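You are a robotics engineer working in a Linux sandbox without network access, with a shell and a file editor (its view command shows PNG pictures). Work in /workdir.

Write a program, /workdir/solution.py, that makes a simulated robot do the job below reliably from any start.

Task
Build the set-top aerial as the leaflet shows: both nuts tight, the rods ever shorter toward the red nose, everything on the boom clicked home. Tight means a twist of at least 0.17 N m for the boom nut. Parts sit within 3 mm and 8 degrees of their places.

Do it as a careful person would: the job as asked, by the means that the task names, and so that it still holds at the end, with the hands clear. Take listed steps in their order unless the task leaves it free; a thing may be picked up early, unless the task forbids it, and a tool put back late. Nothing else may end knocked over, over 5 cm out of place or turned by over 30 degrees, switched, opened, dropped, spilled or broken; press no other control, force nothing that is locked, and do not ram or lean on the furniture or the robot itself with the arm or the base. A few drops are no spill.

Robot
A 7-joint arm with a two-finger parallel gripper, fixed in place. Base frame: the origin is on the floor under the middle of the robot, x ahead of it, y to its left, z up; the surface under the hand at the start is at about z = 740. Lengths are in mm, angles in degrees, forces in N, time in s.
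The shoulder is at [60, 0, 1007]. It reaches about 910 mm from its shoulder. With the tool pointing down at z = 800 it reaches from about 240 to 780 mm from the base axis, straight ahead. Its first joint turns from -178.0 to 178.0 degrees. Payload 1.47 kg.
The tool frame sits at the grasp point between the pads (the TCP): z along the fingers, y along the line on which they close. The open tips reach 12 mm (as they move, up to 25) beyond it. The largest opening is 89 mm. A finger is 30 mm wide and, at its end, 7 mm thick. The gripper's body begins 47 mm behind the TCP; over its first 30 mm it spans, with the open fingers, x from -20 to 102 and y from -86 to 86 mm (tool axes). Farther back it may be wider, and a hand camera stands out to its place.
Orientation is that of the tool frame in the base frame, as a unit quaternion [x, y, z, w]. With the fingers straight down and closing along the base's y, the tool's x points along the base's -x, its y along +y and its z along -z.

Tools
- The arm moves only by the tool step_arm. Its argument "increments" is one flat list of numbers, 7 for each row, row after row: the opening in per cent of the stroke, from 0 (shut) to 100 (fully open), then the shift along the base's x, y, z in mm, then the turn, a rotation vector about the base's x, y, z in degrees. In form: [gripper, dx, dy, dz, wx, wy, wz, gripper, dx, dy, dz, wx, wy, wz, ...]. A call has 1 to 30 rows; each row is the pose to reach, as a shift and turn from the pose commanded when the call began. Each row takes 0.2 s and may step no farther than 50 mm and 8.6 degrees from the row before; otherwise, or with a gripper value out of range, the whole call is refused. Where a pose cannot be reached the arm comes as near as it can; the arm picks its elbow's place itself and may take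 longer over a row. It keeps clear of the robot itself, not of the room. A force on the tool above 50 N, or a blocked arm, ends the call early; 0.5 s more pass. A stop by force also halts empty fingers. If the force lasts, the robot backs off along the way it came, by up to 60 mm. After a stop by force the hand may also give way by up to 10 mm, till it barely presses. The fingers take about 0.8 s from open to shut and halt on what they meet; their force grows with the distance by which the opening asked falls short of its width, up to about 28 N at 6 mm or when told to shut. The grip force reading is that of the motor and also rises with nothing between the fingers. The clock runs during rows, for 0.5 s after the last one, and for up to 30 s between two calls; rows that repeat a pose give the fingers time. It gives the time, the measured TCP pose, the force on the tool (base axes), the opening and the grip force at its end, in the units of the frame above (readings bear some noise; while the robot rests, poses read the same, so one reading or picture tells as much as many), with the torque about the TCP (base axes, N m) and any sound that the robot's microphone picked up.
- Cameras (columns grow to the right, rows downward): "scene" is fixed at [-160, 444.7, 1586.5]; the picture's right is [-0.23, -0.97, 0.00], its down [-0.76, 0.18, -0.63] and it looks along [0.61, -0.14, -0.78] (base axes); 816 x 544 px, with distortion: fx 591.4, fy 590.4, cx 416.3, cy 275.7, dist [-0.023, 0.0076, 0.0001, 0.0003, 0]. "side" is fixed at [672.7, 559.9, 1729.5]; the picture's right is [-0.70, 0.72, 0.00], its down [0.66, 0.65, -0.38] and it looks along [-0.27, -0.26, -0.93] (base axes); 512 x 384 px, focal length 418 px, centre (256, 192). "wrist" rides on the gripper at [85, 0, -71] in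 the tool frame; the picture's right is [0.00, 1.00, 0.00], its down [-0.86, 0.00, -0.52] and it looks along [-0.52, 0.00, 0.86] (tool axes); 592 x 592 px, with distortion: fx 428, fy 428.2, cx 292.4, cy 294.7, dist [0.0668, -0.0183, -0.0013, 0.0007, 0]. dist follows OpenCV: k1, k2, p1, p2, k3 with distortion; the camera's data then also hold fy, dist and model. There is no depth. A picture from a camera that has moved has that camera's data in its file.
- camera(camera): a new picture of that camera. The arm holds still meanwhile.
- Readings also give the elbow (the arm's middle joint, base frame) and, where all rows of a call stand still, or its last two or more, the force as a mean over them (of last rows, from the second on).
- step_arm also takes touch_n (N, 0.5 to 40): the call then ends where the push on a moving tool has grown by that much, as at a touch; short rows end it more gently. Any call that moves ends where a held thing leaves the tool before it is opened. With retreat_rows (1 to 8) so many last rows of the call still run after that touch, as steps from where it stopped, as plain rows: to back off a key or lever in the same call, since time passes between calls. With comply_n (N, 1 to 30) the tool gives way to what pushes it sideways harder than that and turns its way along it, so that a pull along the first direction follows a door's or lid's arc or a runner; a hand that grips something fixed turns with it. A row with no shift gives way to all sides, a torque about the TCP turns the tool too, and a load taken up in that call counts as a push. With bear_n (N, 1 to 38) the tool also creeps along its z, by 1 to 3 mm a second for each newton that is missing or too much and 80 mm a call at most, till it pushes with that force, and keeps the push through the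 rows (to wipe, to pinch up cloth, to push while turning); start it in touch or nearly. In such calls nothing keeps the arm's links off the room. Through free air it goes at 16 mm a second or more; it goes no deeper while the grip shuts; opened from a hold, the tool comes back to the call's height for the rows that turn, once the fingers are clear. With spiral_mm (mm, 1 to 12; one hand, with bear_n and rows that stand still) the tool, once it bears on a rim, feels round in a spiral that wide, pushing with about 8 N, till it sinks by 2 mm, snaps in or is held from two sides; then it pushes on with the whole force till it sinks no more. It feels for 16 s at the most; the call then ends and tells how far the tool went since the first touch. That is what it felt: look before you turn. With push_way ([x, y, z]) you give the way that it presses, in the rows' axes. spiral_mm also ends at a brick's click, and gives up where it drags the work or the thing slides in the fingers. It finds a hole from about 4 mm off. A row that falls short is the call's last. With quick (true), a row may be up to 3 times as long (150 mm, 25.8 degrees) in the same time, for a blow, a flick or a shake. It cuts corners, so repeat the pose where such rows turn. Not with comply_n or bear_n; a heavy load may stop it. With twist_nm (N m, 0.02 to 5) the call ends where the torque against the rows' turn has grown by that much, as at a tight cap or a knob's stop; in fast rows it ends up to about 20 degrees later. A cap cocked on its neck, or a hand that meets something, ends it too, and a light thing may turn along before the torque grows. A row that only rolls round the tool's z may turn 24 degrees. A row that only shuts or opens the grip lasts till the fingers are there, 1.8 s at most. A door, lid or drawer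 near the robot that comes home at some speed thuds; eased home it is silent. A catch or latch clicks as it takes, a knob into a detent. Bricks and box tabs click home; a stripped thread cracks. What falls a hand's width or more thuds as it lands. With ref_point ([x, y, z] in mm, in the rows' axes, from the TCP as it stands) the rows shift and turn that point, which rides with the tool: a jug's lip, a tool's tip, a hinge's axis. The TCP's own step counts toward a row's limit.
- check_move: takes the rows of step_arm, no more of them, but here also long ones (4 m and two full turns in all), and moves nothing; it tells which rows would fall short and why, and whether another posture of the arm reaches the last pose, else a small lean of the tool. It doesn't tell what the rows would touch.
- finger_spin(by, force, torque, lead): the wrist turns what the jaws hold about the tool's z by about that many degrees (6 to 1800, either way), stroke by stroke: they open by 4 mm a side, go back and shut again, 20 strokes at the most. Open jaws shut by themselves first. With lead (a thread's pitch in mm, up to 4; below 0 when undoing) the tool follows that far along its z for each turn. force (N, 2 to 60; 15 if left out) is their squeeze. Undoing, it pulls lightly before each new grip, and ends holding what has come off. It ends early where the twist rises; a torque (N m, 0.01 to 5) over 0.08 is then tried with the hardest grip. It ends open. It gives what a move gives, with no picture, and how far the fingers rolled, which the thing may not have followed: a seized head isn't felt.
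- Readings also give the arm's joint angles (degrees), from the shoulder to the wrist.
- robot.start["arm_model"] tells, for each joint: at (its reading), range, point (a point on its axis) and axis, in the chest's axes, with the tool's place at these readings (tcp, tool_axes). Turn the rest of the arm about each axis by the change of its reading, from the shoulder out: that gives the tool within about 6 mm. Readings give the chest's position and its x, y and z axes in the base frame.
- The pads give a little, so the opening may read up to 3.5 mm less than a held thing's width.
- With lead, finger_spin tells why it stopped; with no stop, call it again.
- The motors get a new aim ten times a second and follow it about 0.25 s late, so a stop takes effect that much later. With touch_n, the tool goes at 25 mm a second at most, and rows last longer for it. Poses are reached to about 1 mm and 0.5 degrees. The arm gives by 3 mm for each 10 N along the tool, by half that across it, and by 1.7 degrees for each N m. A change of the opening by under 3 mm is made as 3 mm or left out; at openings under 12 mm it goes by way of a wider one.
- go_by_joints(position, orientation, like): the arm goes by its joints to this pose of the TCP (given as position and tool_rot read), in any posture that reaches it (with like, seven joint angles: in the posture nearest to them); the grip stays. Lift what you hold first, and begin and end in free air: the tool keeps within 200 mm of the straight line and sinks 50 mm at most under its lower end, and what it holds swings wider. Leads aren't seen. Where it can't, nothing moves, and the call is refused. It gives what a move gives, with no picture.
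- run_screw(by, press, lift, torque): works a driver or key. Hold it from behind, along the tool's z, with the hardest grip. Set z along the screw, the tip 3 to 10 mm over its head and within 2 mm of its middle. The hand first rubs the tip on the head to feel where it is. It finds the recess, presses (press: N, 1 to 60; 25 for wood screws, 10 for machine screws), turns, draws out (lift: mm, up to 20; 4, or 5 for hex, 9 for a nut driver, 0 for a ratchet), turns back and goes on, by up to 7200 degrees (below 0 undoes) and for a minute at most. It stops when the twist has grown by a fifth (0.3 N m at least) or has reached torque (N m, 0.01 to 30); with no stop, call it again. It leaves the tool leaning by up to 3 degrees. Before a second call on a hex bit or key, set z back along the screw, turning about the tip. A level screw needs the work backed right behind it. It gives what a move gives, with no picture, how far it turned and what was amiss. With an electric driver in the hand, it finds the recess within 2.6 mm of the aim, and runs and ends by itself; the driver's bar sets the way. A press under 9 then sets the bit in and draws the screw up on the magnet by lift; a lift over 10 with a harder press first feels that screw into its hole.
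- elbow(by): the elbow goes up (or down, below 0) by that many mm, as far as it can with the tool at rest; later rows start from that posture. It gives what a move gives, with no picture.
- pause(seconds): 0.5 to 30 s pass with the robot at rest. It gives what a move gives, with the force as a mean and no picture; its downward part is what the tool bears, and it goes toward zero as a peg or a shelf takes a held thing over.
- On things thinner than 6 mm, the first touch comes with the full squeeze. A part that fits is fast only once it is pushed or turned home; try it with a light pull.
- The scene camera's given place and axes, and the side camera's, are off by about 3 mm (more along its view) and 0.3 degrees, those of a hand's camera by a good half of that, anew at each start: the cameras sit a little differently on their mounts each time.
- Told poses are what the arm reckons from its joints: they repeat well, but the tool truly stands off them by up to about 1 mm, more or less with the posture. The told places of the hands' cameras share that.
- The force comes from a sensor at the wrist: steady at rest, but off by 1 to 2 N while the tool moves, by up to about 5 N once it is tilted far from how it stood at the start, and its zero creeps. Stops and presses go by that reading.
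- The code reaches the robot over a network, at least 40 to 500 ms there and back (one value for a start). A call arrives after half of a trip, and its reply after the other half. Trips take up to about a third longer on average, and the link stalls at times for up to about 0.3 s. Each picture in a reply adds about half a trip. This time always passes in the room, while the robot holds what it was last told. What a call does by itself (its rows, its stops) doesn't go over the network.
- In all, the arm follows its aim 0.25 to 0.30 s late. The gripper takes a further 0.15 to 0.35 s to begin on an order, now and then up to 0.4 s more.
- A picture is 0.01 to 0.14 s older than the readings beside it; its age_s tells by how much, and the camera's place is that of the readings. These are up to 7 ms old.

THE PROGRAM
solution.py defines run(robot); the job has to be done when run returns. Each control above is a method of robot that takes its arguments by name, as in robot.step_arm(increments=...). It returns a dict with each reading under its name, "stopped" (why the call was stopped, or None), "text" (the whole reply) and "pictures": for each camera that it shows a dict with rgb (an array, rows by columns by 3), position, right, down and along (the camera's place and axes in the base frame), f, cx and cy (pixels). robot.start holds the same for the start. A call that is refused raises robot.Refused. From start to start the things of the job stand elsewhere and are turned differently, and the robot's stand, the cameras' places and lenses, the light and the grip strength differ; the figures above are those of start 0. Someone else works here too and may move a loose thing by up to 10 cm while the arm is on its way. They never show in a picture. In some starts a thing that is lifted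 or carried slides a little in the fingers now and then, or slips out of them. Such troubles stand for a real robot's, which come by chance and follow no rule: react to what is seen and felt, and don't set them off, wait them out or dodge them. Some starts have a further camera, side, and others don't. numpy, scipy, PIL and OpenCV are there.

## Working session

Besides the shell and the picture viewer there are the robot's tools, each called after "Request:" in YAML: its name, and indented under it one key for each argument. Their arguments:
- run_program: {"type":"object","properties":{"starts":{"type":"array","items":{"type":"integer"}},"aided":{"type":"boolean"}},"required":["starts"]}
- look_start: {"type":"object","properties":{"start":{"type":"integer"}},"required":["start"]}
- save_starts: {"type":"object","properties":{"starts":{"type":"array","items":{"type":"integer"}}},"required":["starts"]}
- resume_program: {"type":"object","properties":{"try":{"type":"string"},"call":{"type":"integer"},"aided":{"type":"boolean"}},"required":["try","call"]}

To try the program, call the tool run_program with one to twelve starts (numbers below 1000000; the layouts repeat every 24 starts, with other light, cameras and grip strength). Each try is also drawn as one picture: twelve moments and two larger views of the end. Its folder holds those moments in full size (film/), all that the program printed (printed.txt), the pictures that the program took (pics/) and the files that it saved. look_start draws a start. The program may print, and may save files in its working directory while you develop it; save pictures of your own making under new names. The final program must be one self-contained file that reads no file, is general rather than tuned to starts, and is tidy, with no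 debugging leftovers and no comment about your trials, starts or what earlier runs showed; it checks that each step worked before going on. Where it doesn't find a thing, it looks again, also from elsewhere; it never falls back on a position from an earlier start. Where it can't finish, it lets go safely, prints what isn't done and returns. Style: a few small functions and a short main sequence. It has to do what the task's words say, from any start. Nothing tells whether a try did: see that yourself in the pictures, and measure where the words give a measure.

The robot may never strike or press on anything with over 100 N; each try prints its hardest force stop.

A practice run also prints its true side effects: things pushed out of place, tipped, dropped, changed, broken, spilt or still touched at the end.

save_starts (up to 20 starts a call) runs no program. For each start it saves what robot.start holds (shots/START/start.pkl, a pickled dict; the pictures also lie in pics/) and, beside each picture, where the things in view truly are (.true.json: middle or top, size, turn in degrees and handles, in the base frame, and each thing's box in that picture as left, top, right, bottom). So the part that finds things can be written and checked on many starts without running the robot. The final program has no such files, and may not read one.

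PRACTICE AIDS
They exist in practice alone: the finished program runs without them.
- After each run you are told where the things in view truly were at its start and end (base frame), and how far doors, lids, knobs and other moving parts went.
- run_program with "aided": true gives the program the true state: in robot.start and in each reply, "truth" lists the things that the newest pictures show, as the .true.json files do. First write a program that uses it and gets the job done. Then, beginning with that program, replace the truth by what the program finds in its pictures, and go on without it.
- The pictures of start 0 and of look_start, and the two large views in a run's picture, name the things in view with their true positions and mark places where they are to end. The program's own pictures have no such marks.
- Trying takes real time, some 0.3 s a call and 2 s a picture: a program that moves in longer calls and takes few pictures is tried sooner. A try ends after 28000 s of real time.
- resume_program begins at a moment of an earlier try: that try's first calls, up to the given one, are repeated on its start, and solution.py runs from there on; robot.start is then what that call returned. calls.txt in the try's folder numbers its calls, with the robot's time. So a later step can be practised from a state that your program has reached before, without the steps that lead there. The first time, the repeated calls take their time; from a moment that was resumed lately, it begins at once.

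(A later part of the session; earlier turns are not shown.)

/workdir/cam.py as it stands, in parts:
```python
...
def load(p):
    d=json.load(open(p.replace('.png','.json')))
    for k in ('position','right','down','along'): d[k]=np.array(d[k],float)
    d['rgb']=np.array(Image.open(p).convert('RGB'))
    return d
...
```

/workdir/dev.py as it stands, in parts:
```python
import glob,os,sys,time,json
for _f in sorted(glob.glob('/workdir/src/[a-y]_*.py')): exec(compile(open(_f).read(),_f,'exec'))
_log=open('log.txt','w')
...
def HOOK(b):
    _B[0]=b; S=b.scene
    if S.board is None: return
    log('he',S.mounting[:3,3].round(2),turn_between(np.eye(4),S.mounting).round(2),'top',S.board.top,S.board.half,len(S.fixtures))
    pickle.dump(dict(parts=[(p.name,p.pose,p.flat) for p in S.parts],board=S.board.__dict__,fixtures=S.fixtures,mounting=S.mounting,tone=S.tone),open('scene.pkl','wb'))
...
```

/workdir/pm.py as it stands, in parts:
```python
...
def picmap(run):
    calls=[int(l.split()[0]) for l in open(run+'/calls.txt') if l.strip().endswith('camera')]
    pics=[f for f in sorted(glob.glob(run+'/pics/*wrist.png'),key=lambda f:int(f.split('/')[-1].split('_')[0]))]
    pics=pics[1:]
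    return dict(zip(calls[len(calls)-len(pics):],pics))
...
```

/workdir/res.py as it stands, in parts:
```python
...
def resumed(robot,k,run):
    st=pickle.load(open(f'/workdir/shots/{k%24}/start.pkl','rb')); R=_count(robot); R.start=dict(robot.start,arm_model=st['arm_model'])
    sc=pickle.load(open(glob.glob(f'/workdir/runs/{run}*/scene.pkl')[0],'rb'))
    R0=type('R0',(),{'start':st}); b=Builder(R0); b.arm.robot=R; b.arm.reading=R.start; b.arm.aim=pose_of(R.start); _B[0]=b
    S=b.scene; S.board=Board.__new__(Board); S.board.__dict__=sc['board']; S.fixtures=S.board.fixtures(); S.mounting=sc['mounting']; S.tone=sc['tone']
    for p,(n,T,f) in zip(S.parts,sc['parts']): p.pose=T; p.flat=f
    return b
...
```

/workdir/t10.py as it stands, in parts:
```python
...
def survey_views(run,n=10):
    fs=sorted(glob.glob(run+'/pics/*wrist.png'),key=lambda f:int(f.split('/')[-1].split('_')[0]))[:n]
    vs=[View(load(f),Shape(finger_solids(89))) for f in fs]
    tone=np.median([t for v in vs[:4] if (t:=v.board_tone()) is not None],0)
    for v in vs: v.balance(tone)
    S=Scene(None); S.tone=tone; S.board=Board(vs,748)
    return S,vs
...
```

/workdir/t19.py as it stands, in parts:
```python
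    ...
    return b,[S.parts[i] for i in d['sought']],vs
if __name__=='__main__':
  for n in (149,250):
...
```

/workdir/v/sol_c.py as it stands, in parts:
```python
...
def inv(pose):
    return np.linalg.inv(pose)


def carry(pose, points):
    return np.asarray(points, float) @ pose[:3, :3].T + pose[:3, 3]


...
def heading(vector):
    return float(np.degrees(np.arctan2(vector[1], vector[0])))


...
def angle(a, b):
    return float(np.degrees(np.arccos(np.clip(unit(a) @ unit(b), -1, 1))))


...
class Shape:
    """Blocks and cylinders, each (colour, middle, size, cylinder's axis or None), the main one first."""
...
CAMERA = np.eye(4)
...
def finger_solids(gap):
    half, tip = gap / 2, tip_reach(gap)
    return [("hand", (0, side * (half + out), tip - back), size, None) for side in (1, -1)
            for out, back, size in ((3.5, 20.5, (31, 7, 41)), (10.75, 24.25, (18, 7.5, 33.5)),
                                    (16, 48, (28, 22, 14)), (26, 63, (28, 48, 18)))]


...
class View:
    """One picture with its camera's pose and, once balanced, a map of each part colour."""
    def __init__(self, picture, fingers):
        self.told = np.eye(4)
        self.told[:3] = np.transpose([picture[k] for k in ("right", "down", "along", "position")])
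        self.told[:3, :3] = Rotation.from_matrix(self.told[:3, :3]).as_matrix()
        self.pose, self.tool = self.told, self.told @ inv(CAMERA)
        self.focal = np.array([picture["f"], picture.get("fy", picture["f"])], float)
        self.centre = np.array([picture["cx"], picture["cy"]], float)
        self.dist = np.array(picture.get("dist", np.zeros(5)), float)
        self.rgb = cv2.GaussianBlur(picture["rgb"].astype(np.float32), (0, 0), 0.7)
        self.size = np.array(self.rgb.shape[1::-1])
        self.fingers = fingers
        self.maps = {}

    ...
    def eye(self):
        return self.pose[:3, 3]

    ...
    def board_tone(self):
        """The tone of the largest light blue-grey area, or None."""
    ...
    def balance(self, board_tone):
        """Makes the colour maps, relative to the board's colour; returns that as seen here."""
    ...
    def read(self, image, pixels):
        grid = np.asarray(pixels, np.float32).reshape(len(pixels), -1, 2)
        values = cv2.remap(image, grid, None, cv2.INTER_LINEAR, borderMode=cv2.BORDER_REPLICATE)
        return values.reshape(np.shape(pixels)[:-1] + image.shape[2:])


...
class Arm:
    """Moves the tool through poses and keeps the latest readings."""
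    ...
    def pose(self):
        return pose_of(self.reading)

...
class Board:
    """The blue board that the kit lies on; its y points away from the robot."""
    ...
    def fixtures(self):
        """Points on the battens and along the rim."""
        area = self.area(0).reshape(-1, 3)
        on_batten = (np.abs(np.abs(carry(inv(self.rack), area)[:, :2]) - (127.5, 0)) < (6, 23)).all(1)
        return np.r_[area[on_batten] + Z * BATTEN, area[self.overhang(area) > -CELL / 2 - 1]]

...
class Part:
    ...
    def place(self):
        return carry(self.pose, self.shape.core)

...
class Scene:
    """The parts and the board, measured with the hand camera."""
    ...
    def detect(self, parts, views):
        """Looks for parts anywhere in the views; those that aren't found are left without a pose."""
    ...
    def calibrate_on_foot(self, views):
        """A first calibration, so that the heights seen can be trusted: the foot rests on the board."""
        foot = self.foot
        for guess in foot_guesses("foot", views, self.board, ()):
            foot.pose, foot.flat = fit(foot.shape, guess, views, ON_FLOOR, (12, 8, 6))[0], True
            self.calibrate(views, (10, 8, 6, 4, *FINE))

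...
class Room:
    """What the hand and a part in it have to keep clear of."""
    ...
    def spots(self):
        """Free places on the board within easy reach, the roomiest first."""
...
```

Request:
run_program:
  starts: [160,161,162,163,164,165,166,167,168,169,170,171]
  aided: false

```text
start 160: the program ran to its end; ended at 1118 s after 505 calls; force stops 0; side effects: none; picture: runs/051_start160/film.png
truly, at the start (base frame, mm): aerial boom middle [402.0, 258.0, 763.0], turned -45.0 degrees; boom pillar middle [243.0, 472.0, 768.0], turned -161.0 degrees; boom pillar middle [387.0, 506.0, 768.0], turned -50.0 degrees; boom nut middle [509.0, 240.0, 754.0], turned -45.0 degrees; boom nut middle [586.0, 210.0, 754.0], turned 150.0 degrees; aerial rod middle [682.0, 173.0, 760.0], turned -45.0 degrees; aerial rod middle [342.0, 514.0, 760.0], turned -45.0 degrees; aerial rod middle [732.0, 43.0, 749.0], turned 142.0 degrees; aerial rod middle [288.0, 568.0, 760.0], turned -45.0 degrees; aerial rod middle [655.0, 200.0, 760.0], turned -45.0 degrees; aerial rod middle [261.0, 595.0, 760.0], turned -45.0 degrees; aerial rod middle [315.0, 541.0, 760.0], turned -45.0 degrees; aerial rod middle [709.0, 146.0, 760.0], turned -45.0 degrees; twin-rod reflector middle [541.0, 463.0, 779.0], turned 45.0 degrees; terminal box middle [428.0, 322.0, 764.0], turned -45.0 degrees; terminal box lid middle [675.0, 328.0, 755.0], turned -67.0 degrees
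truly, at the end (base frame, mm): aerial boom middle [506.0, 363.0, 809.0], turned -45.0 degrees; boom pillar middle [584.0, 286.0, 782.0], turned 158.0 degrees; boom pillar middle [427.0, 442.0, 782.0], turned -68.0 degrees; boom nut middle [584.0, 286.0, 822.0], turned -89.0 degrees; boom nut middle [427.0, 443.0, 822.0], turned -154.0 degrees; aerial rod middle [448.0, 422.0, 818.0], turned -45.0 degrees; aerial rod middle [470.0, 399.0, 818.0], turned 135.0 degrees; aerial rod middle [493.0, 376.0, 818.0], turned -45.0 degrees; aerial rod middle [516.0, 354.0, 818.0], turned -44.0 degrees; aerial rod middle [538.0, 331.0, 818.0], turned -45.0 degrees; aerial rod middle [561.0, 309.0, 818.0], turned -45.0 degrees; aerial rod middle [607.0, 264.0, 818.0], turned -45.0 degrees; aerial rod middle [629.0, 241.0, 818.0], turned -45.0 degrees; twin-rod reflector middle [381.0, 488.0, 837.0], turned 136.0 degrees; terminal box middle [403.0, 465.0, 822.0], turned -45.0 degrees; terminal box lid middle [403.0, 465.0, 839.0], turned -44.0 degrees
The aerial is built.

start 161: the program ran to its end; ended at 1118 s after 530 calls; force stops 0; side effects: none; picture: runs/051_start161/film.png
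truly, at the start (base frame, mm): aerial boom middle [402.0, 329.0, 763.0], turned -45.0 degrees; boom pillar middle [395.0, 579.0, 768.0], turned 116.0 degrees; boom pillar middle [399.0, 397.0, 768.0], turned 162.0 degrees; boom nut middle [509.0, 311.0, 754.0], turned -45.0 degrees; boom nut middle [665.0, 415.0, 754.0], turned -159.0 degrees; aerial rod middle [682.0, 244.0, 760.0], turned -45.0 degrees; aerial rod middle [341.0, 585.0, 760.0], turned -45.0 degrees; aerial rod middle [736.0, 191.0, 760.0], turned -45.0 degrees; aerial rod middle [288.0, 639.0, 760.0], turned -45.0 degrees; aerial rod middle [655.0, 271.0, 760.0], turned -45.0 degrees; aerial rod middle [261.0, 665.0, 760.0], turned -45.0 degrees; aerial rod middle [314.0, 612.0, 760.0], turned -45.0 degrees; aerial rod middle [709.0, 217.0, 760.0], turned -45.0 degrees; twin-rod reflector middle [556.0, 544.0, 779.0], turned 35.0 degrees; terminal box middle [341.0, 495.0, 760.0], turned -3.0 degrees; terminal box lid middle [433.0, 359.0, 755.0], turned -55.0 degrees
truly, at the end (base frame, mm): aerial boom middle [507.0, 434.0, 809.0], turned -45.0 degrees; boom pillar middle [583.0, 357.0, 782.0], turned 89.0 degrees; boom pillar middle [427.0, 515.0, 782.0], turned 161.0 degrees; boom nut middle [427.0, 514.0, 822.0], turned -84.0 degrees; boom nut middle [584.0, 357.0, 822.0], turned 126.0 degrees; aerial rod middle [449.0, 493.0, 818.0], turned -45.0 degrees; aerial rod middle [471.0, 471.0, 818.0], turned -45.0 degrees; aerial rod middle [494.0, 448.0, 818.0], turned -45.0 degrees; aerial rod middle [516.0, 425.0, 818.0], turned -45.0 degrees; aerial rod middle [539.0, 403.0, 818.0], turned -45.0 degrees; aerial rod middle [562.0, 380.0, 818.0], turned -45.0 degrees; aerial rod middle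 [607.0, 334.0, 818.0], turned -45.0 degrees; aerial rod middle [629.0, 312.0, 818.0], turned -45.0 degrees; twin-rod reflector middle [383.0, 560.0, 837.0], turned -46.0 degrees; terminal box middle [405.0, 537.0, 822.0], turned 135.0 degrees; terminal box lid middle [405.0, 537.0, 839.0], turned -46.0 degrees
The aerial is built.

start 162: the program ran to its end; ended at 1215 s after 585 calls; force stops 0; side effects: none; picture: runs/051_start162/film.png
truly, at the start (base frame, mm): aerial boom middle [332.0, 329.0, 763.0], turned -45.0 degrees; boom pillar middle [312.0, 542.0, 768.0], turned -47.0 degrees; boom pillar middle [336.0, 420.0, 768.0], turned 49.0 degrees; boom nut middle [322.0, 286.0, 754.0], turned 46.0 degrees; boom nut middle [377.0, 390.0, 754.0], turned -32.0 degrees; aerial rod middle [612.0, 244.0, 760.0], turned -45.0 degrees; aerial rod middle [271.0, 585.0, 760.0], turned -45.0 degrees; aerial rod middle [665.0, 190.0, 760.0], turned -45.0 degrees; aerial rod middle [261.0, 680.0, 757.0], turned 125.0 degrees; aerial rod middle [585.0, 271.0, 760.0], turned -45.0 degrees; aerial rod middle [190.0, 665.0, 760.0], turned -45.0 degrees; aerial rod middle [244.0, 612.0, 760.0], turned -45.0 degrees; aerial rod middle [638.0, 217.0, 760.0], turned -45.0 degrees; twin-rod reflector middle [470.0, 534.0, 779.0], turned 45.0 degrees; terminal box middle [384.0, 210.0, 759.0], turned -135.0 degrees; terminal box lid middle [588.0, 412.0, 755.0], turned -25.0 degrees
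truly, at the end (base frame, mm): aerial boom middle [437.0, 435.0, 809.0], turned -45.0 degrees; boom pillar middle [514.0, 357.0, 782.0], turned -80.0 degrees; boom pillar middle [357.0, 514.0, 782.0], turned 57.0 degrees; boom nut middle [514.0, 357.0, 822.0], turned 23.0 degrees; boom nut middle [357.0, 514.0, 822.0], turned -86.0 degrees; aerial rod middle [378.0, 494.0, 818.0], turned -45.0 degrees; aerial rod middle [401.0, 471.0, 818.0], turned -45.0 degrees; aerial rod middle [424.0, 449.0, 818.0], turned -45.0 degrees; aerial rod middle [446.0, 426.0, 818.0], turned 135.0 degrees; aerial rod middle [469.0, 403.0, 818.0], turned -45.0 degrees; aerial rod middle [492.0, 381.0, 818.0], turned -45.0 degrees; aerial rod middle [537.0, 335.0, 818.0], turned -45.0 degrees; aerial rod middle [560.0, 313.0, 818.0], turned -45.0 degrees; twin-rod reflector middle [312.0, 560.0, 837.0], turned -45.0 degrees; terminal box middle [334.0, 538.0, 822.0], turned 135.0 degrees; terminal box lid middle [334.0, 538.0, 839.0], turned -45.0 degrees
The aerial is built.

start 163: the program ran to its end; ended at 1394 s after 621 calls; force stops 0; side effects: none; picture: runs/051_start163/film.png
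truly, at the start (base frame, mm): aerial boom middle [402.0, 329.0, 763.0], turned -45.0 degrees; boom pillar middle [378.0, 405.0, 768.0], turned 135.0 degrees; boom pillar middle [226.0, 528.0, 768.0], turned -74.0 degrees; boom nut middle [696.0, 373.0, 754.0], turned 17.0 degrees; boom nut middle [620.0, 312.0, 754.0], turned -170.0 degrees; aerial rod middle [682.0, 244.0, 760.0], turned -45.0 degrees; aerial rod middle [341.0, 585.0, 760.0], turned -45.0 degrees; aerial rod middle [741.0, 171.0, 757.0], turned -49.0 degrees; aerial rod middle [288.0, 639.0, 760.0], turned -45.0 degrees; aerial rod middle [655.0, 271.0, 760.0], turned -45.0 degrees; aerial rod middle [204.0, 615.0, 757.0], turned -49.0 degrees; aerial rod middle [314.0, 612.0, 760.0], turned -45.0 degrees; aerial rod middle [709.0, 217.0, 760.0], turned -45.0 degrees; twin-rod reflector middle [541.0, 534.0, 779.0], turned 45.0 degrees; terminal box middle [428.0, 393.0, 764.0], turned -45.0 degrees; terminal box lid middle [462.0, 326.0, 755.0], turned 61.0 degrees
truly, at the end (base frame, mm): aerial boom middle [506.0, 434.0, 809.0], turned -45.0 degrees; boom pillar middle [427.0, 514.0, 782.0], turned 139.0 degrees; boom pillar middle [584.0, 357.0, 782.0], turned -114.0 degrees; boom nut middle [584.0, 357.0, 822.0], turned -60.0 degrees; boom nut middle [427.0, 514.0, 822.0], turned 125.0 degrees; aerial rod middle [447.0, 493.0, 818.0], turned -45.0 degrees; aerial rod middle [470.0, 470.0, 818.0], turned -45.0 degrees; aerial rod middle [493.0, 448.0, 818.0], turned 135.0 degrees; aerial rod middle [515.0, 425.0, 818.0], turned -45.0 degrees; aerial rod middle [538.0, 403.0, 818.0], turned -45.0 degrees; aerial rod middle [561.0, 380.0, 818.0], turned 135.0 degrees; aerial rod middle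 [606.0, 335.0, 818.0], turned -45.0 degrees; aerial rod middle [629.0, 313.0, 818.0], turned -45.0 degrees; twin-rod reflector middle [380.0, 559.0, 837.0], turned -45.0 degrees; terminal box middle [403.0, 537.0, 822.0], turned -45.0 degrees; terminal box lid middle [403.0, 537.0, 839.0], turned 136.0 degrees
The aerial is built.

start 164: the program ran to its end; ended at 1100 s after 500 calls; force stops 0; side effects: none; picture: runs/051_start164/film.png
truly, at the start (base frame, mm): aerial boom middle [332.0, 329.0, 763.0], turned -45.0 degrees; boom pillar middle [319.0, 446.0, 768.0], turned -179.0 degrees; boom pillar middle [352.0, 591.0, 768.0], turned -90.0 degrees; boom nut middle [361.0, 373.0, 754.0], turned 67.0 degrees; boom nut middle [572.0, 316.0, 754.0], turned 111.0 degrees; aerial rod middle [612.0, 244.0, 760.0], turned -45.0 degrees; aerial rod middle [271.0, 585.0, 760.0], turned -45.0 degrees; aerial rod middle [665.0, 190.0, 760.0], turned -45.0 degrees; aerial rod middle [217.0, 639.0, 760.0], turned -45.0 degrees; aerial rod middle [585.0, 271.0, 760.0], turned -45.0 degrees; aerial rod middle [190.0, 665.0, 760.0], turned -45.0 degrees; aerial rod middle [244.0, 612.0, 760.0], turned -45.0 degrees; aerial rod middle [638.0, 217.0, 760.0], turned -45.0 degrees; twin-rod reflector middle [470.0, 534.0, 779.0], turned 45.0 degrees; terminal box middle [192.0, 395.0, 755.0], turned -138.0 degrees; terminal box lid middle [397.0, 352.0, 755.0], turned -45.0 degrees
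truly, at the end (base frame, mm): aerial boom middle [437.0, 433.0, 809.0], turned -45.0 degrees; boom pillar middle [357.0, 513.0, 782.0], turned -176.0 degrees; boom pillar middle [514.0, 356.0, 782.0], turned -129.0 degrees; boom nut middle [514.0, 356.0, 822.0], turned 65.0 degrees; boom nut middle [357.0, 513.0, 822.0], turned 34.0 degrees; aerial rod middle [379.0, 492.0, 818.0], turned -45.0 degrees; aerial rod middle [402.0, 469.0, 818.0], turned 135.0 degrees; aerial rod middle [424.0, 447.0, 818.0], turned -45.0 degrees; aerial rod middle [447.0, 424.0, 818.0], turned -45.0 degrees; aerial rod middle [469.0, 401.0, 818.0], turned -45.0 degrees; aerial rod middle [492.0, 379.0, 818.0], turned -45.0 degrees; aerial rod middle [537.0, 333.0, 818.0], turned -45.0 degrees; aerial rod middle [560.0, 310.0, 818.0], turned -45.0 degrees; twin-rod reflector middle [313.0, 559.0, 837.0], turned -45.0 degrees; terminal box middle [335.0, 536.0, 822.0], turned 135.0 degrees; terminal box lid middle [335.0, 536.0, 839.0], turned -45.0 degrees
The aerial is built.

start 165: the program ran to its end; ended at 1108 s after 524 calls; force stops 0; side effects: none; picture: runs/051_start165/film.png
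truly, at the start (base frame, mm): aerial boom middle [332.0, 258.0, 763.0], turned -45.0 degrees; boom pillar middle [292.0, 462.0, 768.0], turned 59.0 degrees; boom pillar middle [329.0, 374.0, 768.0], turned -171.0 degrees; boom nut middle [612.0, 355.0, 754.0], turned 107.0 degrees; boom nut middle [529.0, 224.0, 754.0], turned 151.0 degrees; aerial rod middle [612.0, 173.0, 760.0], turned -45.0 degrees; aerial rod middle [271.0, 514.0, 760.0], turned -45.0 degrees; aerial rod middle [665.0, 120.0, 760.0], turned -45.0 degrees; aerial rod middle [217.0, 568.0, 760.0], turned -45.0 degrees; aerial rod middle [585.0, 200.0, 760.0], turned -45.0 degrees; aerial rod middle [156.0, 568.0, 757.0], turned 130.0 degrees; aerial rod middle [244.0, 541.0, 760.0], turned -45.0 degrees; aerial rod middle [638.0, 147.0, 760.0], turned -45.0 degrees; twin-rod reflector middle [470.0, 463.0, 779.0], turned 45.0 degrees; terminal box middle [357.0, 322.0, 764.0], turned -45.0 degrees; terminal box lid middle [397.0, 282.0, 755.0], turned -45.0 degrees
truly, at the end (base frame, mm): aerial boom middle [436.0, 364.0, 809.0], turned -45.0 degrees; boom pillar middle [357.0, 443.0, 782.0], turned 43.0 degrees; boom pillar middle [514.0, 287.0, 782.0], turned 167.0 degrees; boom nut middle [357.0, 443.0, 822.0], turned 82.0 degrees; boom nut middle [514.0, 287.0, 822.0], turned 103.0 degrees; aerial rod middle [378.0, 423.0, 818.0], turned -45.0 degrees; aerial rod middle [400.0, 401.0, 818.0], turned 135.0 degrees; aerial rod middle [423.0, 378.0, 818.0], turned -45.0 degrees; aerial rod middle [445.0, 355.0, 818.0], turned -45.0 degrees; aerial rod middle [468.0, 333.0, 818.0], turned -45.0 degrees; aerial rod middle [491.0, 310.0, 818.0], turned 135.0 degrees; aerial rod middle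 [536.0, 265.0, 818.0], turned -45.0 degrees; aerial rod middle [559.0, 242.0, 818.0], turned -45.0 degrees; twin-rod reflector middle [311.0, 490.0, 837.0], turned -45.0 degrees; terminal box middle [334.0, 467.0, 822.0], turned -45.0 degrees; terminal box lid middle [334.0, 467.0, 839.0], turned -45.0 degrees
The aerial is built.

start 166: the program ran to its end; ended at 1404 s after 602 calls; force stops 0; side effects: none; picture: runs/051_start166/film.png
truly, at the start (base frame, mm): aerial boom middle [373.0, 230.0, 763.0], turned 133.0 degrees; boom pillar middle [341.0, 460.0, 768.0], turned 64.0 degrees; boom pillar middle [370.0, 307.0, 768.0], turned -170.0 degrees; boom nut middle [568.0, 113.0, 754.0], turned -166.0 degrees; boom nut middle [516.0, 163.0, 754.0], turned -45.0 degrees; aerial rod middle [647.0, 138.0, 760.0], turned -45.0 degrees; aerial rod middle [306.0, 479.0, 760.0], turned -45.0 degrees; aerial rod middle [701.0, 84.0, 760.0], turned -45.0 degrees; aerial rod middle [252.0, 533.0, 760.0], turned -45.0 degrees; aerial rod middle [636.0, 223.0, 757.0], turned 131.0 degrees; aerial rod middle [183.0, 587.0, 750.0], turned -159.0 degrees; aerial rod middle [279.0, 506.0, 760.0], turned -45.0 degrees; aerial rod middle [674.0, 111.0, 760.0], turned -45.0 degrees; twin-rod reflector middle [505.0, 428.0, 779.0], turned 45.0 degrees; terminal box middle [289.0, 229.0, 755.0], turned -135.0 degrees; terminal box lid middle [433.0, 246.0, 755.0], turned -45.0 degrees
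truly, at the end (base frame, mm): aerial boom middle [473.0, 328.0, 809.0], turned -45.0 degrees; boom pillar middle [393.0, 408.0, 782.0], turned 48.0 degrees; boom pillar middle [549.0, 251.0, 782.0], turned 169.0 degrees; boom nut middle [392.0, 408.0, 822.0], turned 173.0 degrees; boom nut middle [549.0, 251.0, 822.0], turned -72.0 degrees; aerial rod middle [414.0, 387.0, 818.0], turned -46.0 degrees; aerial rod middle [437.0, 364.0, 818.0], turned -46.0 degrees; aerial rod middle [459.0, 341.0, 818.0], turned -46.0 degrees; aerial rod middle [482.0, 319.0, 818.0], turned -45.0 degrees; aerial rod middle [504.0, 296.0, 818.0], turned -46.0 degrees; aerial rod middle [527.0, 273.0, 818.0], turned -45.0 degrees; aerial rod middle [572.0, 227.0, 818.0], turned -45.0 degrees; aerial rod middle [594.0, 205.0, 818.0], turned -45.0 degrees; twin-rod reflector middle [348.0, 454.0, 837.0], turned 134.0 degrees; terminal box middle [371.0, 431.0, 822.0], turned 135.0 degrees; terminal box lid middle [371.0, 431.0, 839.0], turned -47.0 degrees
The aerial is built.

start 167: the program ran to its end; ended at 1173 s after 477 calls; force stops 0; side effects: none; picture: runs/051_start167/film.png
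truly, at the start (base frame, mm): aerial boom middle [367.0, 223.0, 763.0], turned -45.0 degrees; boom pillar middle [365.0, 599.0, 768.0], turned -35.0 degrees; boom pillar middle [344.0, 304.0, 768.0], turned 81.0 degrees; boom nut middle [693.0, 266.0, 754.0], turned 154.0 degrees; boom nut middle [617.0, 291.0, 754.0], turned -175.0 degrees; aerial rod middle [647.0, 138.0, 760.0], turned -45.0 degrees; aerial rod middle [306.0, 479.0, 760.0], turned -45.0 degrees; aerial rod middle [701.0, 84.0, 760.0], turned -45.0 degrees; aerial rod middle [252.0, 533.0, 760.0], turned -45.0 degrees; aerial rod middle [620.0, 165.0, 760.0], turned -45.0 degrees; aerial rod middle [225.0, 559.0, 760.0], turned -45.0 degrees; aerial rod middle [279.0, 506.0, 760.0], turned -45.0 degrees; aerial rod middle [674.0, 111.0, 760.0], turned -45.0 degrees; twin-rod reflector middle [505.0, 428.0, 779.0], turned 45.0 degrees; terminal box middle [392.0, 287.0, 764.0], turned -45.0 degrees; terminal box lid middle [515.0, 61.0, 755.0], turned -37.0 degrees
truly, at the end (base frame, mm): aerial boom middle [472.0, 327.0, 809.0], turned -45.0 degrees; boom pillar middle [392.0, 408.0, 782.0], turned -48.0 degrees; boom pillar middle [549.0, 250.0, 782.0], turned 69.0 degrees; boom nut middle [549.0, 250.0, 822.0], turned 159.0 degrees; boom nut middle [392.0, 408.0, 822.0], turned -148.0 degrees; aerial rod middle [413.0, 386.0, 818.0], turned -45.0 degrees; aerial rod middle [436.0, 363.0, 818.0], turned -46.0 degrees; aerial rod middle [458.0, 341.0, 818.0], turned -46.0 degrees; aerial rod middle [481.0, 318.0, 818.0], turned -45.0 degrees; aerial rod middle [503.0, 295.0, 818.0], turned -46.0 degrees; aerial rod middle [526.0, 272.0, 818.0], turned -46.0 degrees; aerial rod middle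 [571.0, 227.0, 818.0], turned -45.0 degrees; aerial rod middle [594.0, 204.0, 818.0], turned -46.0 degrees; twin-rod reflector middle [347.0, 453.0, 837.0], turned 134.0 degrees; terminal box middle [370.0, 430.0, 822.0], turned -45.0 degrees; terminal box lid middle [370.0, 430.0, 839.0], turned -46.0 degrees
The aerial is built.

start 168: the program ran to its end; ended at 1349 s after 613 calls; force stops 0; side effects: none; picture: runs/051_start168/film.png
truly, at the start (base frame, mm): aerial boom middle [358.0, 274.0, 763.0], turned -45.0 degrees; boom pillar middle [261.0, 426.0, 768.0], turned 43.0 degrees; boom pillar middle [325.0, 404.0, 768.0], turned 44.0 degrees; boom nut middle [642.0, 366.0, 754.0], turned -160.0 degrees; boom nut middle [438.0, 264.0, 754.0], turned -132.0 degrees; aerial rod middle [647.0, 209.0, 760.0], turned -45.0 degrees; aerial rod middle [306.0, 549.0, 760.0], turned -45.0 degrees; aerial rod middle [701.0, 155.0, 760.0], turned -45.0 degrees; aerial rod middle [252.0, 603.0, 760.0], turned -45.0 degrees; aerial rod middle [594.0, 242.0, 757.0], turned -57.0 degrees; aerial rod middle [226.0, 630.0, 760.0], turned -45.0 degrees; aerial rod middle [279.0, 576.0, 760.0], turned -45.0 degrees; aerial rod middle [674.0, 182.0, 760.0], turned -45.0 degrees; twin-rod reflector middle [506.0, 499.0, 779.0], turned 45.0 degrees; terminal box middle [307.0, 493.0, 760.0], turned -138.0 degrees; terminal box lid middle [433.0, 317.0, 755.0], turned -45.0 degrees
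truly, at the end (base frame, mm): aerial boom middle [471.0, 399.0, 809.0], turned -45.0 degrees; boom pillar middle [549.0, 321.0, 782.0], turned 6.0 degrees; boom pillar middle [391.0, 479.0, 782.0], turned 27.0 degrees; boom nut middle [392.0, 479.0, 822.0], turned -173.0 degrees; boom nut middle [549.0, 321.0, 822.0], turned -151.0 degrees; aerial rod middle [413.0, 458.0, 818.0], turned -45.0 degrees; aerial rod middle [435.0, 435.0, 818.0], turned -45.0 degrees; aerial rod middle [458.0, 413.0, 818.0], turned 135.0 degrees; aerial rod middle [480.0, 390.0, 818.0], turned -45.0 degrees; aerial rod middle [503.0, 367.0, 818.0], turned -45.0 degrees; aerial rod middle [525.0, 344.0, 818.0], turned -45.0 degrees; aerial rod middle [570.0, 299.0, 818.0], turned -45.0 degrees; aerial rod middle [593.0, 276.0, 818.0], turned -45.0 degrees; twin-rod reflector middle [346.0, 525.0, 837.0], turned -45.0 degrees; terminal box middle [369.0, 502.0, 822.0], turned 135.0 degrees; terminal box lid middle [369.0, 502.0, 839.0], turned -45.0 degrees
The aerial is built.

start 169: the program ran to its end; ended at 1425 s after 609 calls; force stops 0; side effects: none; picture: runs/051_start169/film.png
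truly, at the start (base frame, mm): aerial boom middle [402.0, 329.0, 763.0], turned -45.0 degrees; boom pillar middle [225.0, 518.0, 768.0], turned -100.0 degrees; boom pillar middle [401.0, 439.0, 768.0], turned -20.0 degrees; boom nut middle [511.0, 295.0, 754.0], turned -10.0 degrees; boom nut middle [732.0, 368.0, 754.0], turned 52.0 degrees; aerial rod middle [682.0, 244.0, 760.0], turned -45.0 degrees; aerial rod middle [341.0, 585.0, 760.0], turned -45.0 degrees; aerial rod middle [736.0, 191.0, 760.0], turned -45.0 degrees; aerial rod middle [288.0, 639.0, 760.0], turned -45.0 degrees; aerial rod middle [655.0, 271.0, 760.0], turned -45.0 degrees; aerial rod middle [185.0, 593.0, 757.0], turned -43.0 degrees; aerial rod middle [314.0, 612.0, 760.0], turned -45.0 degrees; aerial rod middle [709.0, 217.0, 760.0], turned -45.0 degrees; twin-rod reflector middle [541.0, 534.0, 779.0], turned 45.0 degrees; terminal box middle [438.0, 226.0, 758.0], turned -108.0 degrees; terminal box lid middle [468.0, 352.0, 755.0], turned -45.0 degrees
truly, at the end (base frame, mm): aerial boom middle [506.0, 434.0, 809.0], turned -46.0 degrees; boom pillar middle [584.0, 357.0, 782.0], turned -139.0 degrees; boom pillar middle [427.0, 514.0, 782.0], turned -24.0 degrees; boom nut middle [427.0, 514.0, 822.0], turned -39.0 degrees; boom nut middle [583.0, 357.0, 822.0], turned -36.0 degrees; aerial rod middle [448.0, 494.0, 818.0], turned -45.0 degrees; aerial rod middle [471.0, 471.0, 818.0], turned 134.0 degrees; aerial rod middle [493.0, 448.0, 818.0], turned -46.0 degrees; aerial rod middle [515.0, 425.0, 818.0], turned -46.0 degrees; aerial rod middle [538.0, 402.0, 818.0], turned -46.0 degrees; aerial rod middle [560.0, 379.0, 818.0], turned 134.0 degrees; aerial rod middle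 [605.0, 334.0, 818.0], turned -46.0 degrees; aerial rod middle [627.0, 311.0, 818.0], turned -46.0 degrees; twin-rod reflector middle [382.0, 561.0, 837.0], turned -46.0 degrees; terminal box middle [405.0, 538.0, 822.0], turned 134.0 degrees; terminal box lid middle [405.0, 538.0, 839.0], turned -46.0 degrees
The aerial is built.

start 170: the program ran to its end; ended at 1182 s after 561 calls; force stops 0; side effects: none; picture: runs/051_start170/film.png
truly, at the start (base frame, mm): aerial boom middle [402.0, 400.0, 763.0], turned -45.0 degrees; boom pillar middle [348.0, 516.0, 768.0], turned -71.0 degrees; boom pillar middle [431.0, 294.0, 760.0], turned 179.0 degrees; boom nut middle [483.0, 386.0, 754.0], turned -138.0 degrees; boom nut middle [582.0, 345.0, 754.0], turned -12.0 degrees; aerial rod middle [682.0, 315.0, 760.0], turned -45.0 degrees; aerial rod middle [341.0, 656.0, 760.0], turned -45.0 degrees; aerial rod middle [736.0, 261.0, 760.0], turned -45.0 degrees; aerial rod middle [288.0, 709.0, 760.0], turned -45.0 degrees; aerial rod middle [655.0, 342.0, 760.0], turned -45.0 degrees; aerial rod middle [261.0, 736.0, 760.0], turned -45.0 degrees; aerial rod middle [314.0, 682.0, 760.0], turned -45.0 degrees; aerial rod middle [709.0, 288.0, 760.0], turned -45.0 degrees; twin-rod reflector middle [542.0, 578.0, 779.0], turned -136.0 degrees; terminal box middle [428.0, 463.0, 764.0], turned -45.0 degrees; terminal box lid middle [452.0, 415.0, 755.0], turned -48.0 degrees
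truly, at the end (base frame, mm): aerial boom middle [506.0, 505.0, 809.0], turned -45.0 degrees; boom pillar middle [427.0, 585.0, 782.0], turned -75.0 degrees; boom pillar middle [584.0, 429.0, 782.0], turned -177.0 degrees; boom nut middle [584.0, 428.0, 822.0], turned -165.0 degrees; boom nut middle [427.0, 585.0, 822.0], turned 103.0 degrees; aerial rod middle [448.0, 564.0, 818.0], turned -45.0 degrees; aerial rod middle [470.0, 541.0, 818.0], turned -45.0 degrees; aerial rod middle [493.0, 519.0, 818.0], turned -45.0 degrees; aerial rod middle [515.0, 496.0, 818.0], turned -45.0 degrees; aerial rod middle [538.0, 473.0, 818.0], turned -45.0 degrees; aerial rod middle [561.0, 451.0, 818.0], turned -45.0 degrees; aerial rod middle [606.0, 405.0, 818.0], turned -45.0 degrees; aerial rod middle [628.0, 383.0, 818.0], turned -45.0 degrees; twin-rod reflector middle [381.0, 630.0, 837.0], turned 136.0 degrees; terminal box middle [404.0, 608.0, 822.0], turned -45.0 degrees; terminal box lid middle [404.0, 608.0, 839.0], turned -44.0 degrees
The aerial is built.

start 171: the program ran to its end; ended at 87 s after 25 calls; force stops 1, the hardest at 50 N; side effects: none; picture: runs/051_start171/film.png
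truly, at the start (base frame, mm): aerial boom middle [367.0, 294.0, 763.0], turned -45.0 degrees; boom pillar middle [319.0, 504.0, 768.0], turned -118.0 degrees; boom pillar middle [331.0, 446.0, 768.0], turned -59.0 degrees; boom nut middle [423.0, 185.0, 754.0], turned -59.0 degrees; boom nut middle [516.0, 234.0, 754.0], turned -45.0 degrees; aerial rod middle [647.0, 209.0, 760.0], turned -45.0 degrees; aerial rod middle [306.0, 550.0, 760.0], turned -45.0 degrees; aerial rod middle [726.0, 123.0, 754.0], turned -32.0 degrees; aerial rod middle [252.0, 603.0, 760.0], turned -45.0 degrees; aerial rod middle [620.0, 236.0, 760.0], turned -45.0 degrees; aerial rod middle [160.0, 589.0, 757.0], turned 147.0 degrees; aerial rod middle [279.0, 576.0, 760.0], turned -45.0 degrees; aerial rod middle [674.0, 182.0, 760.0], turned -45.0 degrees; twin-rod reflector middle [514.0, 499.0, 779.0], turned 50.0 degrees; terminal box middle [377.0, 543.0, 760.0], turned 114.0 degrees; terminal box lid middle [612.0, 292.0, 755.0], turned -38.0 degrees
truly, at the end (base frame, mm): aerial boom middle [367.0, 294.0, 763.0], turned -45.0 degrees; boom pillar middle [319.0, 504.0, 768.0], turned -118.0 degrees; boom pillar middle [331.0, 446.0, 768.0], turned -59.0 degrees; boom nut middle [423.0, 185.0, 754.0], turned -59.0 degrees; boom nut middle [516.0, 234.0, 754.0], turned -45.0 degrees; aerial rod middle [647.0, 209.0, 760.0], turned -45.0 degrees; aerial rod middle [306.0, 550.0, 760.0], turned -45.0 degrees; aerial rod middle [726.0, 123.0, 754.0], turned -32.0 degrees; aerial rod middle [252.0, 603.0, 760.0], turned -45.0 degrees; aerial rod middle [620.0, 236.0, 760.0], turned -45.0 degrees; aerial rod middle [160.0, 589.0, 757.0], turned 147.0 degrees; aerial rod middle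 [279.0, 576.0, 760.0], turned -45.0 degrees; aerial rod middle [674.0, 182.0, 760.0], turned -45.0 degrees; twin-rod reflector middle [514.0, 499.0, 779.0], turned 50.0 degrees; terminal box middle [377.0, 543.0, 760.0], turned 114.0 degrees; terminal box lid middle [612.0, 292.0, 755.0], turned -38.0 degrees
Stopped, since the hand was stopped on its way. Not mounted: pillar, pillar, boom, nut, nut, box, lid, reflector, rod 260, rod 240, rod 220, rod 200, rod 180, rod 160, rod 140, rod 120.
```

View /workdir/runs/051_start171/film.png

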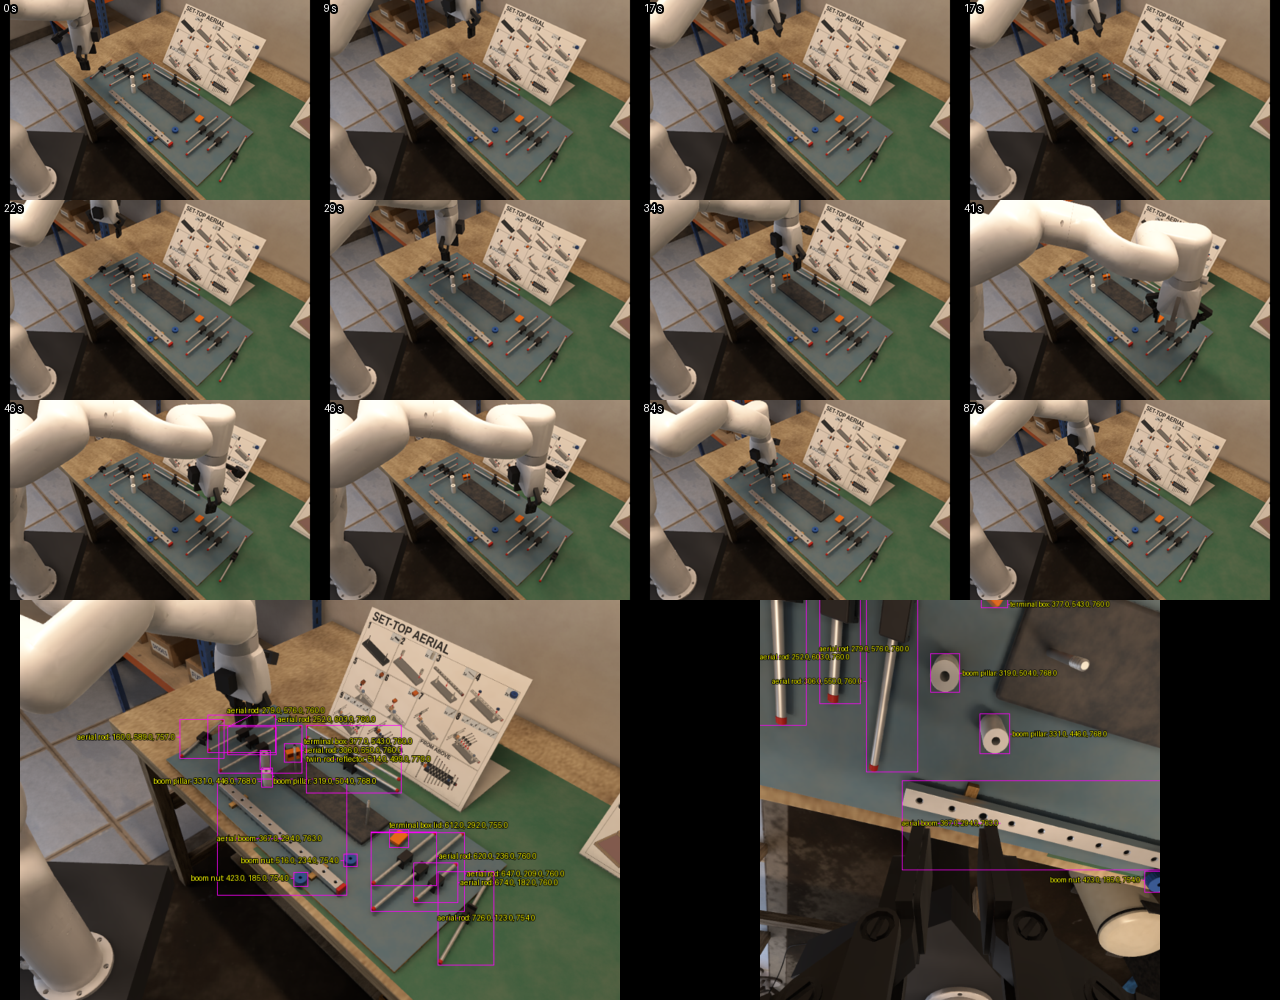

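```bash
cd /workdir && awk '{printf "%s %s %s|", $1,$2,$4}' runs/051_start171/calls.txt; echo; ls runs/051_start171/pics | grep png | tr '\n' ' '; cat > t29.py <<'E'
import glob,json,sys
NOTE=HOOK=lambda *a:None
for f in sorted(glob.glob('/workdir/src/[a-y]_*.py')): exec(compile(open(f).read(),f,'exec'))
np.set_printoptions(suppress=True,precision=2)
from pm import picmap
m=picmap(glob.glob('/workdir/runs/'+sys.argv[1])[0])
for c in sorted(m)[:14]:
    j=json.load(open(m[c].replace('.png','.json'))); 
    C=np.eye(4); C[:3]=np.transpose([j['right'],j['down'],j['along'],j['position']])
    t=C@inv(CAMERA); print(c,t[:3,3],t[:3,2],round(heading(t[:3,0]),1))
E
python3 t29.py 051_start171; echo; python3 t29.py 049_start147; sed -n 1,106p src/e_bench.py
```

```text
1 3.1 go_by_joints|2 4.1 step_arm|3 4.3 camera|4 9.0 step_arm|5 9.2 camera|6 13.2 step_arm|7 13.4 camera|8 16.7 step_arm|9 16.9 camera|10 21.8 step_arm|11 26.5 step_arm|12 26.7 camera|13 28.8 step_arm|14 29.0 camera|15 33.9 step_arm|16 38.6 step_arm|17 38.9 camera|18 41.0 step_arm|19 41.1 camera|20 46.0 step_arm|21 50.8 step_arm|22 51.0 camera|23 84.4 step_arm|24 85.7 step_arm|25 87.1 step_arm|
000_scene.png 000_side.png 000_wrist.png 003_wrist.png 006_wrist.png 008_wrist.png 011_wrist.png 015_wrist.png 018_wrist.png 022_wrist.png 025_wrist.png 029_wrist.png 3 [ 387.5   404.43 1091.12] [ 0. -0. -1.] 171.1
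5 [ 387.68  404.52 1090.69] [-0.01  0.   -1.  ] 50.9
7 [ 387.15  404.52 1091.28] [ 0.    0.01 -1.  ] -69.1
9 [ 320.57  491.37 1003.08] [-0.    0.01 -1.  ] -53.5
12 [ 148.72  549.49 1003.19] [ 0.01 -0.   -1.  ] -163.7
14 [ 343.71  402.37 1003.69] [-0. -0. -1.] 168.9
17 [ 470.05  272.17 1003.38] [ 0.01  0.   -1.  ] -81.0
19 [ 616.35   76.04 1003.94] [ 0.  0. -1.] -108.1
22 [ 563.    250.49 1003.44] [ 0.   -0.01 -1.  ] 141.9

3 [ 436.72  358.45 1090.95] [-0.  0. -1.] 163.7
5 [ 436.33  358.74 1090.53] [ 0. -0. -1.] 43.6
7 [ 436.93  358.95 1090.15] [-0. -0. -1.] -76.2
9 [ 319.16  490.9  1002.97] [-0.  0. -1.] -53.4
12 [ 146.02  547.83 1002.9 ] [ 0.    0.01 -1.  ] -163.5
14 [ 340.68  400.84 1003.27] [-0.  0. -1.] 169.3
17 [ 468.28  270.69 1003.16] [-0. -0. -1.] -80.5
19 [ 613.86   75.96 1003.12] [-0.01  0.   -1.  ] -107.8
22 [ 559.57  249.14 1003.06] [ 0.01  0.   -1.  ] 142.1
31 [660.47 176.5  959.87] [ 0.01 -0.01 -1.  ] 140.6
36 [684.44  48.31 959.61] [-0. -0. -1.] -119.8
38 [753.47 126.93 974.42] [ 0.26  0.05 -0.97] 10.4
43 [ 81.19 546.03 968.76] [ 0.    0.01 -1.  ] -149.1
46 [210.3  525.3  968.43] [-0.  0. -1.] -49.1
# ---------------------------------------------------------------- the work table

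CELL = 3
SURROUND = 130
TABLE, BOARD_THICKNESS, BATTEN = 740, 8, 8
LEAFLET_SLOPE = np.radians(57)
GROUND = np.stack(np.meshgrid(np.arange(-300, 1000, CELL), np.arange(-900, 1000, CELL)), -1).astype(float)


def at_level(points, z):
    return np.concatenate([points[..., :2], np.full(points.shape[:-1] + (1,), float(z))], -1)


def colour_at(views, colour, points, screens=()):
    """How much of a colour each view shows at each point; nan where it doesn't show the point."""
    flat = points.reshape(-1, 3)
    amounts = np.full((len(views), len(flat)), np.nan, np.float32)
    for amount, view in zip(amounts, views):
        pixels = np.rint(view.pixels(flat)).astype(int)
        shown = ((pixels >= 0) & (pixels < view.size)).all(1)
        columns, rows = pixels[shown].T
        amount[shown] = view.unexplained(colour, screens)[rows, columns]
    return amounts.reshape(len(views), *points.shape[:-1])


def agreed(views, colour, points, screens=()):
    """How far the views agree that these points have a colour; some parts may screen them off."""
    amounts = colour_at(views, colour, points, screens)
    return np.nansum(amounts, 0) / (np.isfinite(amounts).sum(0) + 0.3)


def disc(diameter):
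    return cv2.getStructuringElement(cv2.MORPH_ELLIPSE, (int(diameter / CELL) | 1,) * 2)


def largest_patch(mask):
    count, labels, stats, _ = cv2.connectedComponentsWithStats(mask.astype(np.uint8))
    return (labels == 1 + stats[1:, cv2.CC_STAT_AREA].argmax()) if count > 1 else mask > 0


def rectangle(points, z):
    """The pose, x along the longer side, and the half sides of the rectangle round points."""
    middle, sides, yaw = cv2.minAreaRect(points[:, :2].astype(np.float32))
    return shift(*middle, z) @ turn(Z, yaw + 90 * (sides[1] > sides[0])), np.sort(sides)[::-1] / 2


class Board:
    """The blue board that the kit lies on; its y points away from the robot."""

    half = np.array([360.0, 163.0])

    def __init__(self, views, top):
        amounts = colour_at(views, "board", at_level(GROUND, top))
        blue = (np.nansum(amounts - 0.4, 0) / (np.isfinite(amounts).sum(0) + 0.5)).astype(np.float32)
        rough = max(self.match(blue, yaw) for yaw in range(0, 180, 3))[1]
        rating, yaw, cell = max(self.match(blue, rough + change) for change in np.arange(-2, 2.1, 0.25))
        NOTE("board", round(rating), yaw)
        if rating < 150:
            raise Setback("the board is not in sight")
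        self.pose, self.top = shift(*GROUND.reshape(-1, 2)[cell], 0) @ turn(Z, yaw), top
        self.pose = self.pose @ turn(Z, 180 * (self.pose[:2, 1] @ self.pose[:2, 3] < 0))

    def match(self, blue, yaw):
        """Where on a map of blueness the board's outline, turned so, fits best: rating, turn and cell."""
        offsets = np.stack(np.meshgrid(*[np.arange(-414, 415, CELL)] * 2), -1) @ turn(Z, yaw)[:2, :2]
        outside = (np.abs(offsets) - self.half).max(-1)
        template = np.where(np.abs(outside) < 15, -np.clip(outside / CELL, -1, 1), 0.05 * (outside < 0))
        rating = cv2.filter2D(blue, -1, template.astype(np.float32), borderType=cv2.BORDER_CONSTANT)
        return rating.max(), yaw, rating.argmax()

    @property
    def rack(self):
        """The pose of the boom when it lies on the two battens along the board's front."""
        return self.pose @ shift(0, -121, self.top + BATTEN)

    def fixtures(self):
        """Points on the battens and along the rim."""
        area = self.area(0).reshape(-1, 3)
        on_batten = (np.abs(np.abs(carry(inv(self.rack), area)[:, :2]) - (127.5, 0)) < (6, 23)).all(1)
        return np.r_[area[on_batten] + Z * BATTEN, area[self.overhang(area) > -CELL / 2 - 1]]

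    def overhang(self, points):
        """How far points lie outside the board's rim; below 0 inside."""
        return (np.abs(carry(inv(self.pose), points)[..., :2]) - self.half).max(-1)

    def past_table(self, points):
        """Which points lie beyond the table's edge, close in front of the board."""
        return carry(inv(self.pose), points)[:, 1] < -self.half[1] - 25

    def leaflet(self, points):
        """The height, under each point, of the slope on which the leaflet leans back from behind the board."""
        x, y, _ = carry(inv(self.pose), points).T
        return np.where(np.abs(x) < 260, TABLE + (y - self.half[1] - 20) * np.tan(LEAFLET_SLOPE), 0)

    def before_leaflet(self, points):
        """How far points stay in front of the leaflet."""
        return (points[:, 2] - self.leaflet(points)).min() * np.cos(LEAFLET_SLOPE)

    def floor(self, points, inset=0):
        return self.top - BOARD_THICKNESS * (self.overhang(points) > -inset)

    def area(self, margin, spacing=CELL):
        """A grid of points over the board and so far round it."""
        x, y = (np.arange(-half - margin, half + margin + 1, spacing) for half in self.half)
        return carry(self.pose, np.stack(np.meshgrid(x, y, self.top), -1)[:, :, 0])
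```

```bash
cd /workdir && cat t19.py | head -30; cat > t30.py <<'E'
import glob,json,sys,pickle
from PIL import Image
def NOTE(*a): print(*a)
HOOK=lambda *a:None
for f in sorted(glob.glob('/workdir/src/[a-y]_*.py')): exec(compile(open(f).read(),f,'exec'))
np.set_printoptions(suppress=True,precision=2)
def WHERE(S,p):
    if p.pose is None: return 'NONE'
    q=carry(inv(S.board.pose),p.place); return f"u{q[0]:.0f} v{q[1]:.0f} z{q[2]-S.board.top:.0f} tilt{angle(p.pose[:3,2],Z):.0f} {p.place.round()}"
def load(f):
    j=json.load(open(f.replace('.png','.json'))); j['rgb']=np.array(Image.open(f).convert('RGB')); return View(j,Shape(finger_solids(88.8)))
def first_views(run,k):
    d=glob.glob('/workdir/runs/'+run)[0]
    st=pickle.load(open(f'/workdir/shots/{k%24}/start.pkl','rb'))
    S=Scene(Arm(type('R',(),{'start':st})))
    views=[load(f) for f in sorted(glob.glob(d+'/pics/*wrist.png'))[:10]]
    S.tone=np.median([t for v in views[:4] if (t:=v.board_tone()) is not None],0)
    for v in views[:4]: v.balance(S.tone)
    for v in views[4:]: S.tone=v.balance(S.tone)
    S.board=Board(views,748); S.fixtures=S.board.fixtures()
    return S,views
if __name__=='__main__':
    S,views=first_views(sys.argv[1],int(sys.argv[2]))
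    print(S.board.pose[:3,3],S.tone)
    S.calibrate_on_foot(views); S.detect(S.parts,views)
    print([s.round() for s in Room(S,None).spots[:4]],S.ceiling)
E
OPENBLAS_NUM_THREADS=1 python3 t30.py 051_start171 171
```

```text
exec(open('t17.py').read().split("if __name__")[0])
def state(run,k,n):
    b=builder(run,k,0); S=b.scene; d=pickle.load(open(glob.glob(f'runs/{run}*/det{n}.pkl')[0],'rb'))
    for p,(nm_,T,f,m) in zip(S.parts,d['parts']): p.pose,p.flat,p.mounted=T,f,m
    m=picmap(glob.glob(f'runs/{run}*')[0]); vs=[View(load(m[c+(148 if run[:3]=='028' else 0)]),Shape(finger_solids(89))) for c in d['calls']]
    for v in vs: v.pose=v.told@S.mounting; v.balance(S.tone)
    return b,[S.parts[i] for i in d['sought']],vs
if __name__=='__main__':
  for n in (149,250):
    b,ps,vs=state('027_start101',101,n); S=b.scene; p=ps[0]; p.pose=None
    for g in guesses('boom',vs,S.board,S.known([p])):
        p.pose,s=fit(p.shape,g,closest(vs,carry(g,p.shape.core),3),ROUGH,(10,6,4,2.5)); w=WHERE(S,p); r=S.measure(p,p.pose,vs); p.pose=r[0]; print(w,round(s,2),WHERE(S,p),round(r[1],2),r[2])
    for roll in (90,-90):
        T=S.board.pose@shift(0,-36,758)@turn(X,roll)@shift(0,0,-7); T,s=fit(p.shape,T,vs,ON_FLOOR,(6,4,3,*FINE),S.near(T[:3,3],[p])); p.pose=T; print(roll,WHERE(S,p),s)
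    show(vs,p.shape,T,size=200)
board 2536 134.75
[453. 381.   0.] [-0.07  0.05  4.5 ]
he [ 1.27  0.89 -2.39] [-0.06  0.17  0.06]
detect foot 0.53 True u-2 v27 z7 tilt0 [471. 402. 755.]
detect boom 1.15 True u-4 v-122 z15 tilt0 [364. 298. 763.]
detect reflector 0.59 True u-42 v129 z20 tilt0 [515. 502. 768.]
detect rod 260 0.53 True u258 v19 z18 tilt0 [648. 211. 766.]
detect rod 240 0.62 True u-225 v16 z18 tilt0 [306. 552. 766.]
detect rod 220 0.42 False u375 v15 z1 tilt176 [728. 126. 749.]
detect rod 200 0.59 True u-301 v15 z18 tilt0 [252. 606. 766.]
detect rod 180 0.58 True u221 v18 z18 tilt0 [621. 237. 766.]
detect rod 160 0.58 True u-361 v-62 z9 tilt90 [155. 593. 757.]
detect rod 140 0.61 True u-263 v16 z18 tilt0 [279. 579. 766.]
detect rod 120 0.62 True u296 v19 z18 tilt0 [675. 184. 766.]
detect box 0.59 True u-163 v59 z12 tilt90 [380. 538. 760.]
detect lid 0.72 True u175 v53 z10 tilt0 [614. 294. 758.]
detect nut 0.7 True u148 v-57 z8 tilt0 [517. 235. 756.]
detect nut 0.67 True u118 v-158 z8 tilt0 [424. 186. 756.]
detect pillar 0.7 True u-184 v-7 z20 tilt0 [319. 507. 768.]
detect pillar 0.01 False NONE
[array([301., 453., 748.]), array([597.,  70., 748.]), array([470., 283., 748.]), array([343., 393., 748.])] 846
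```

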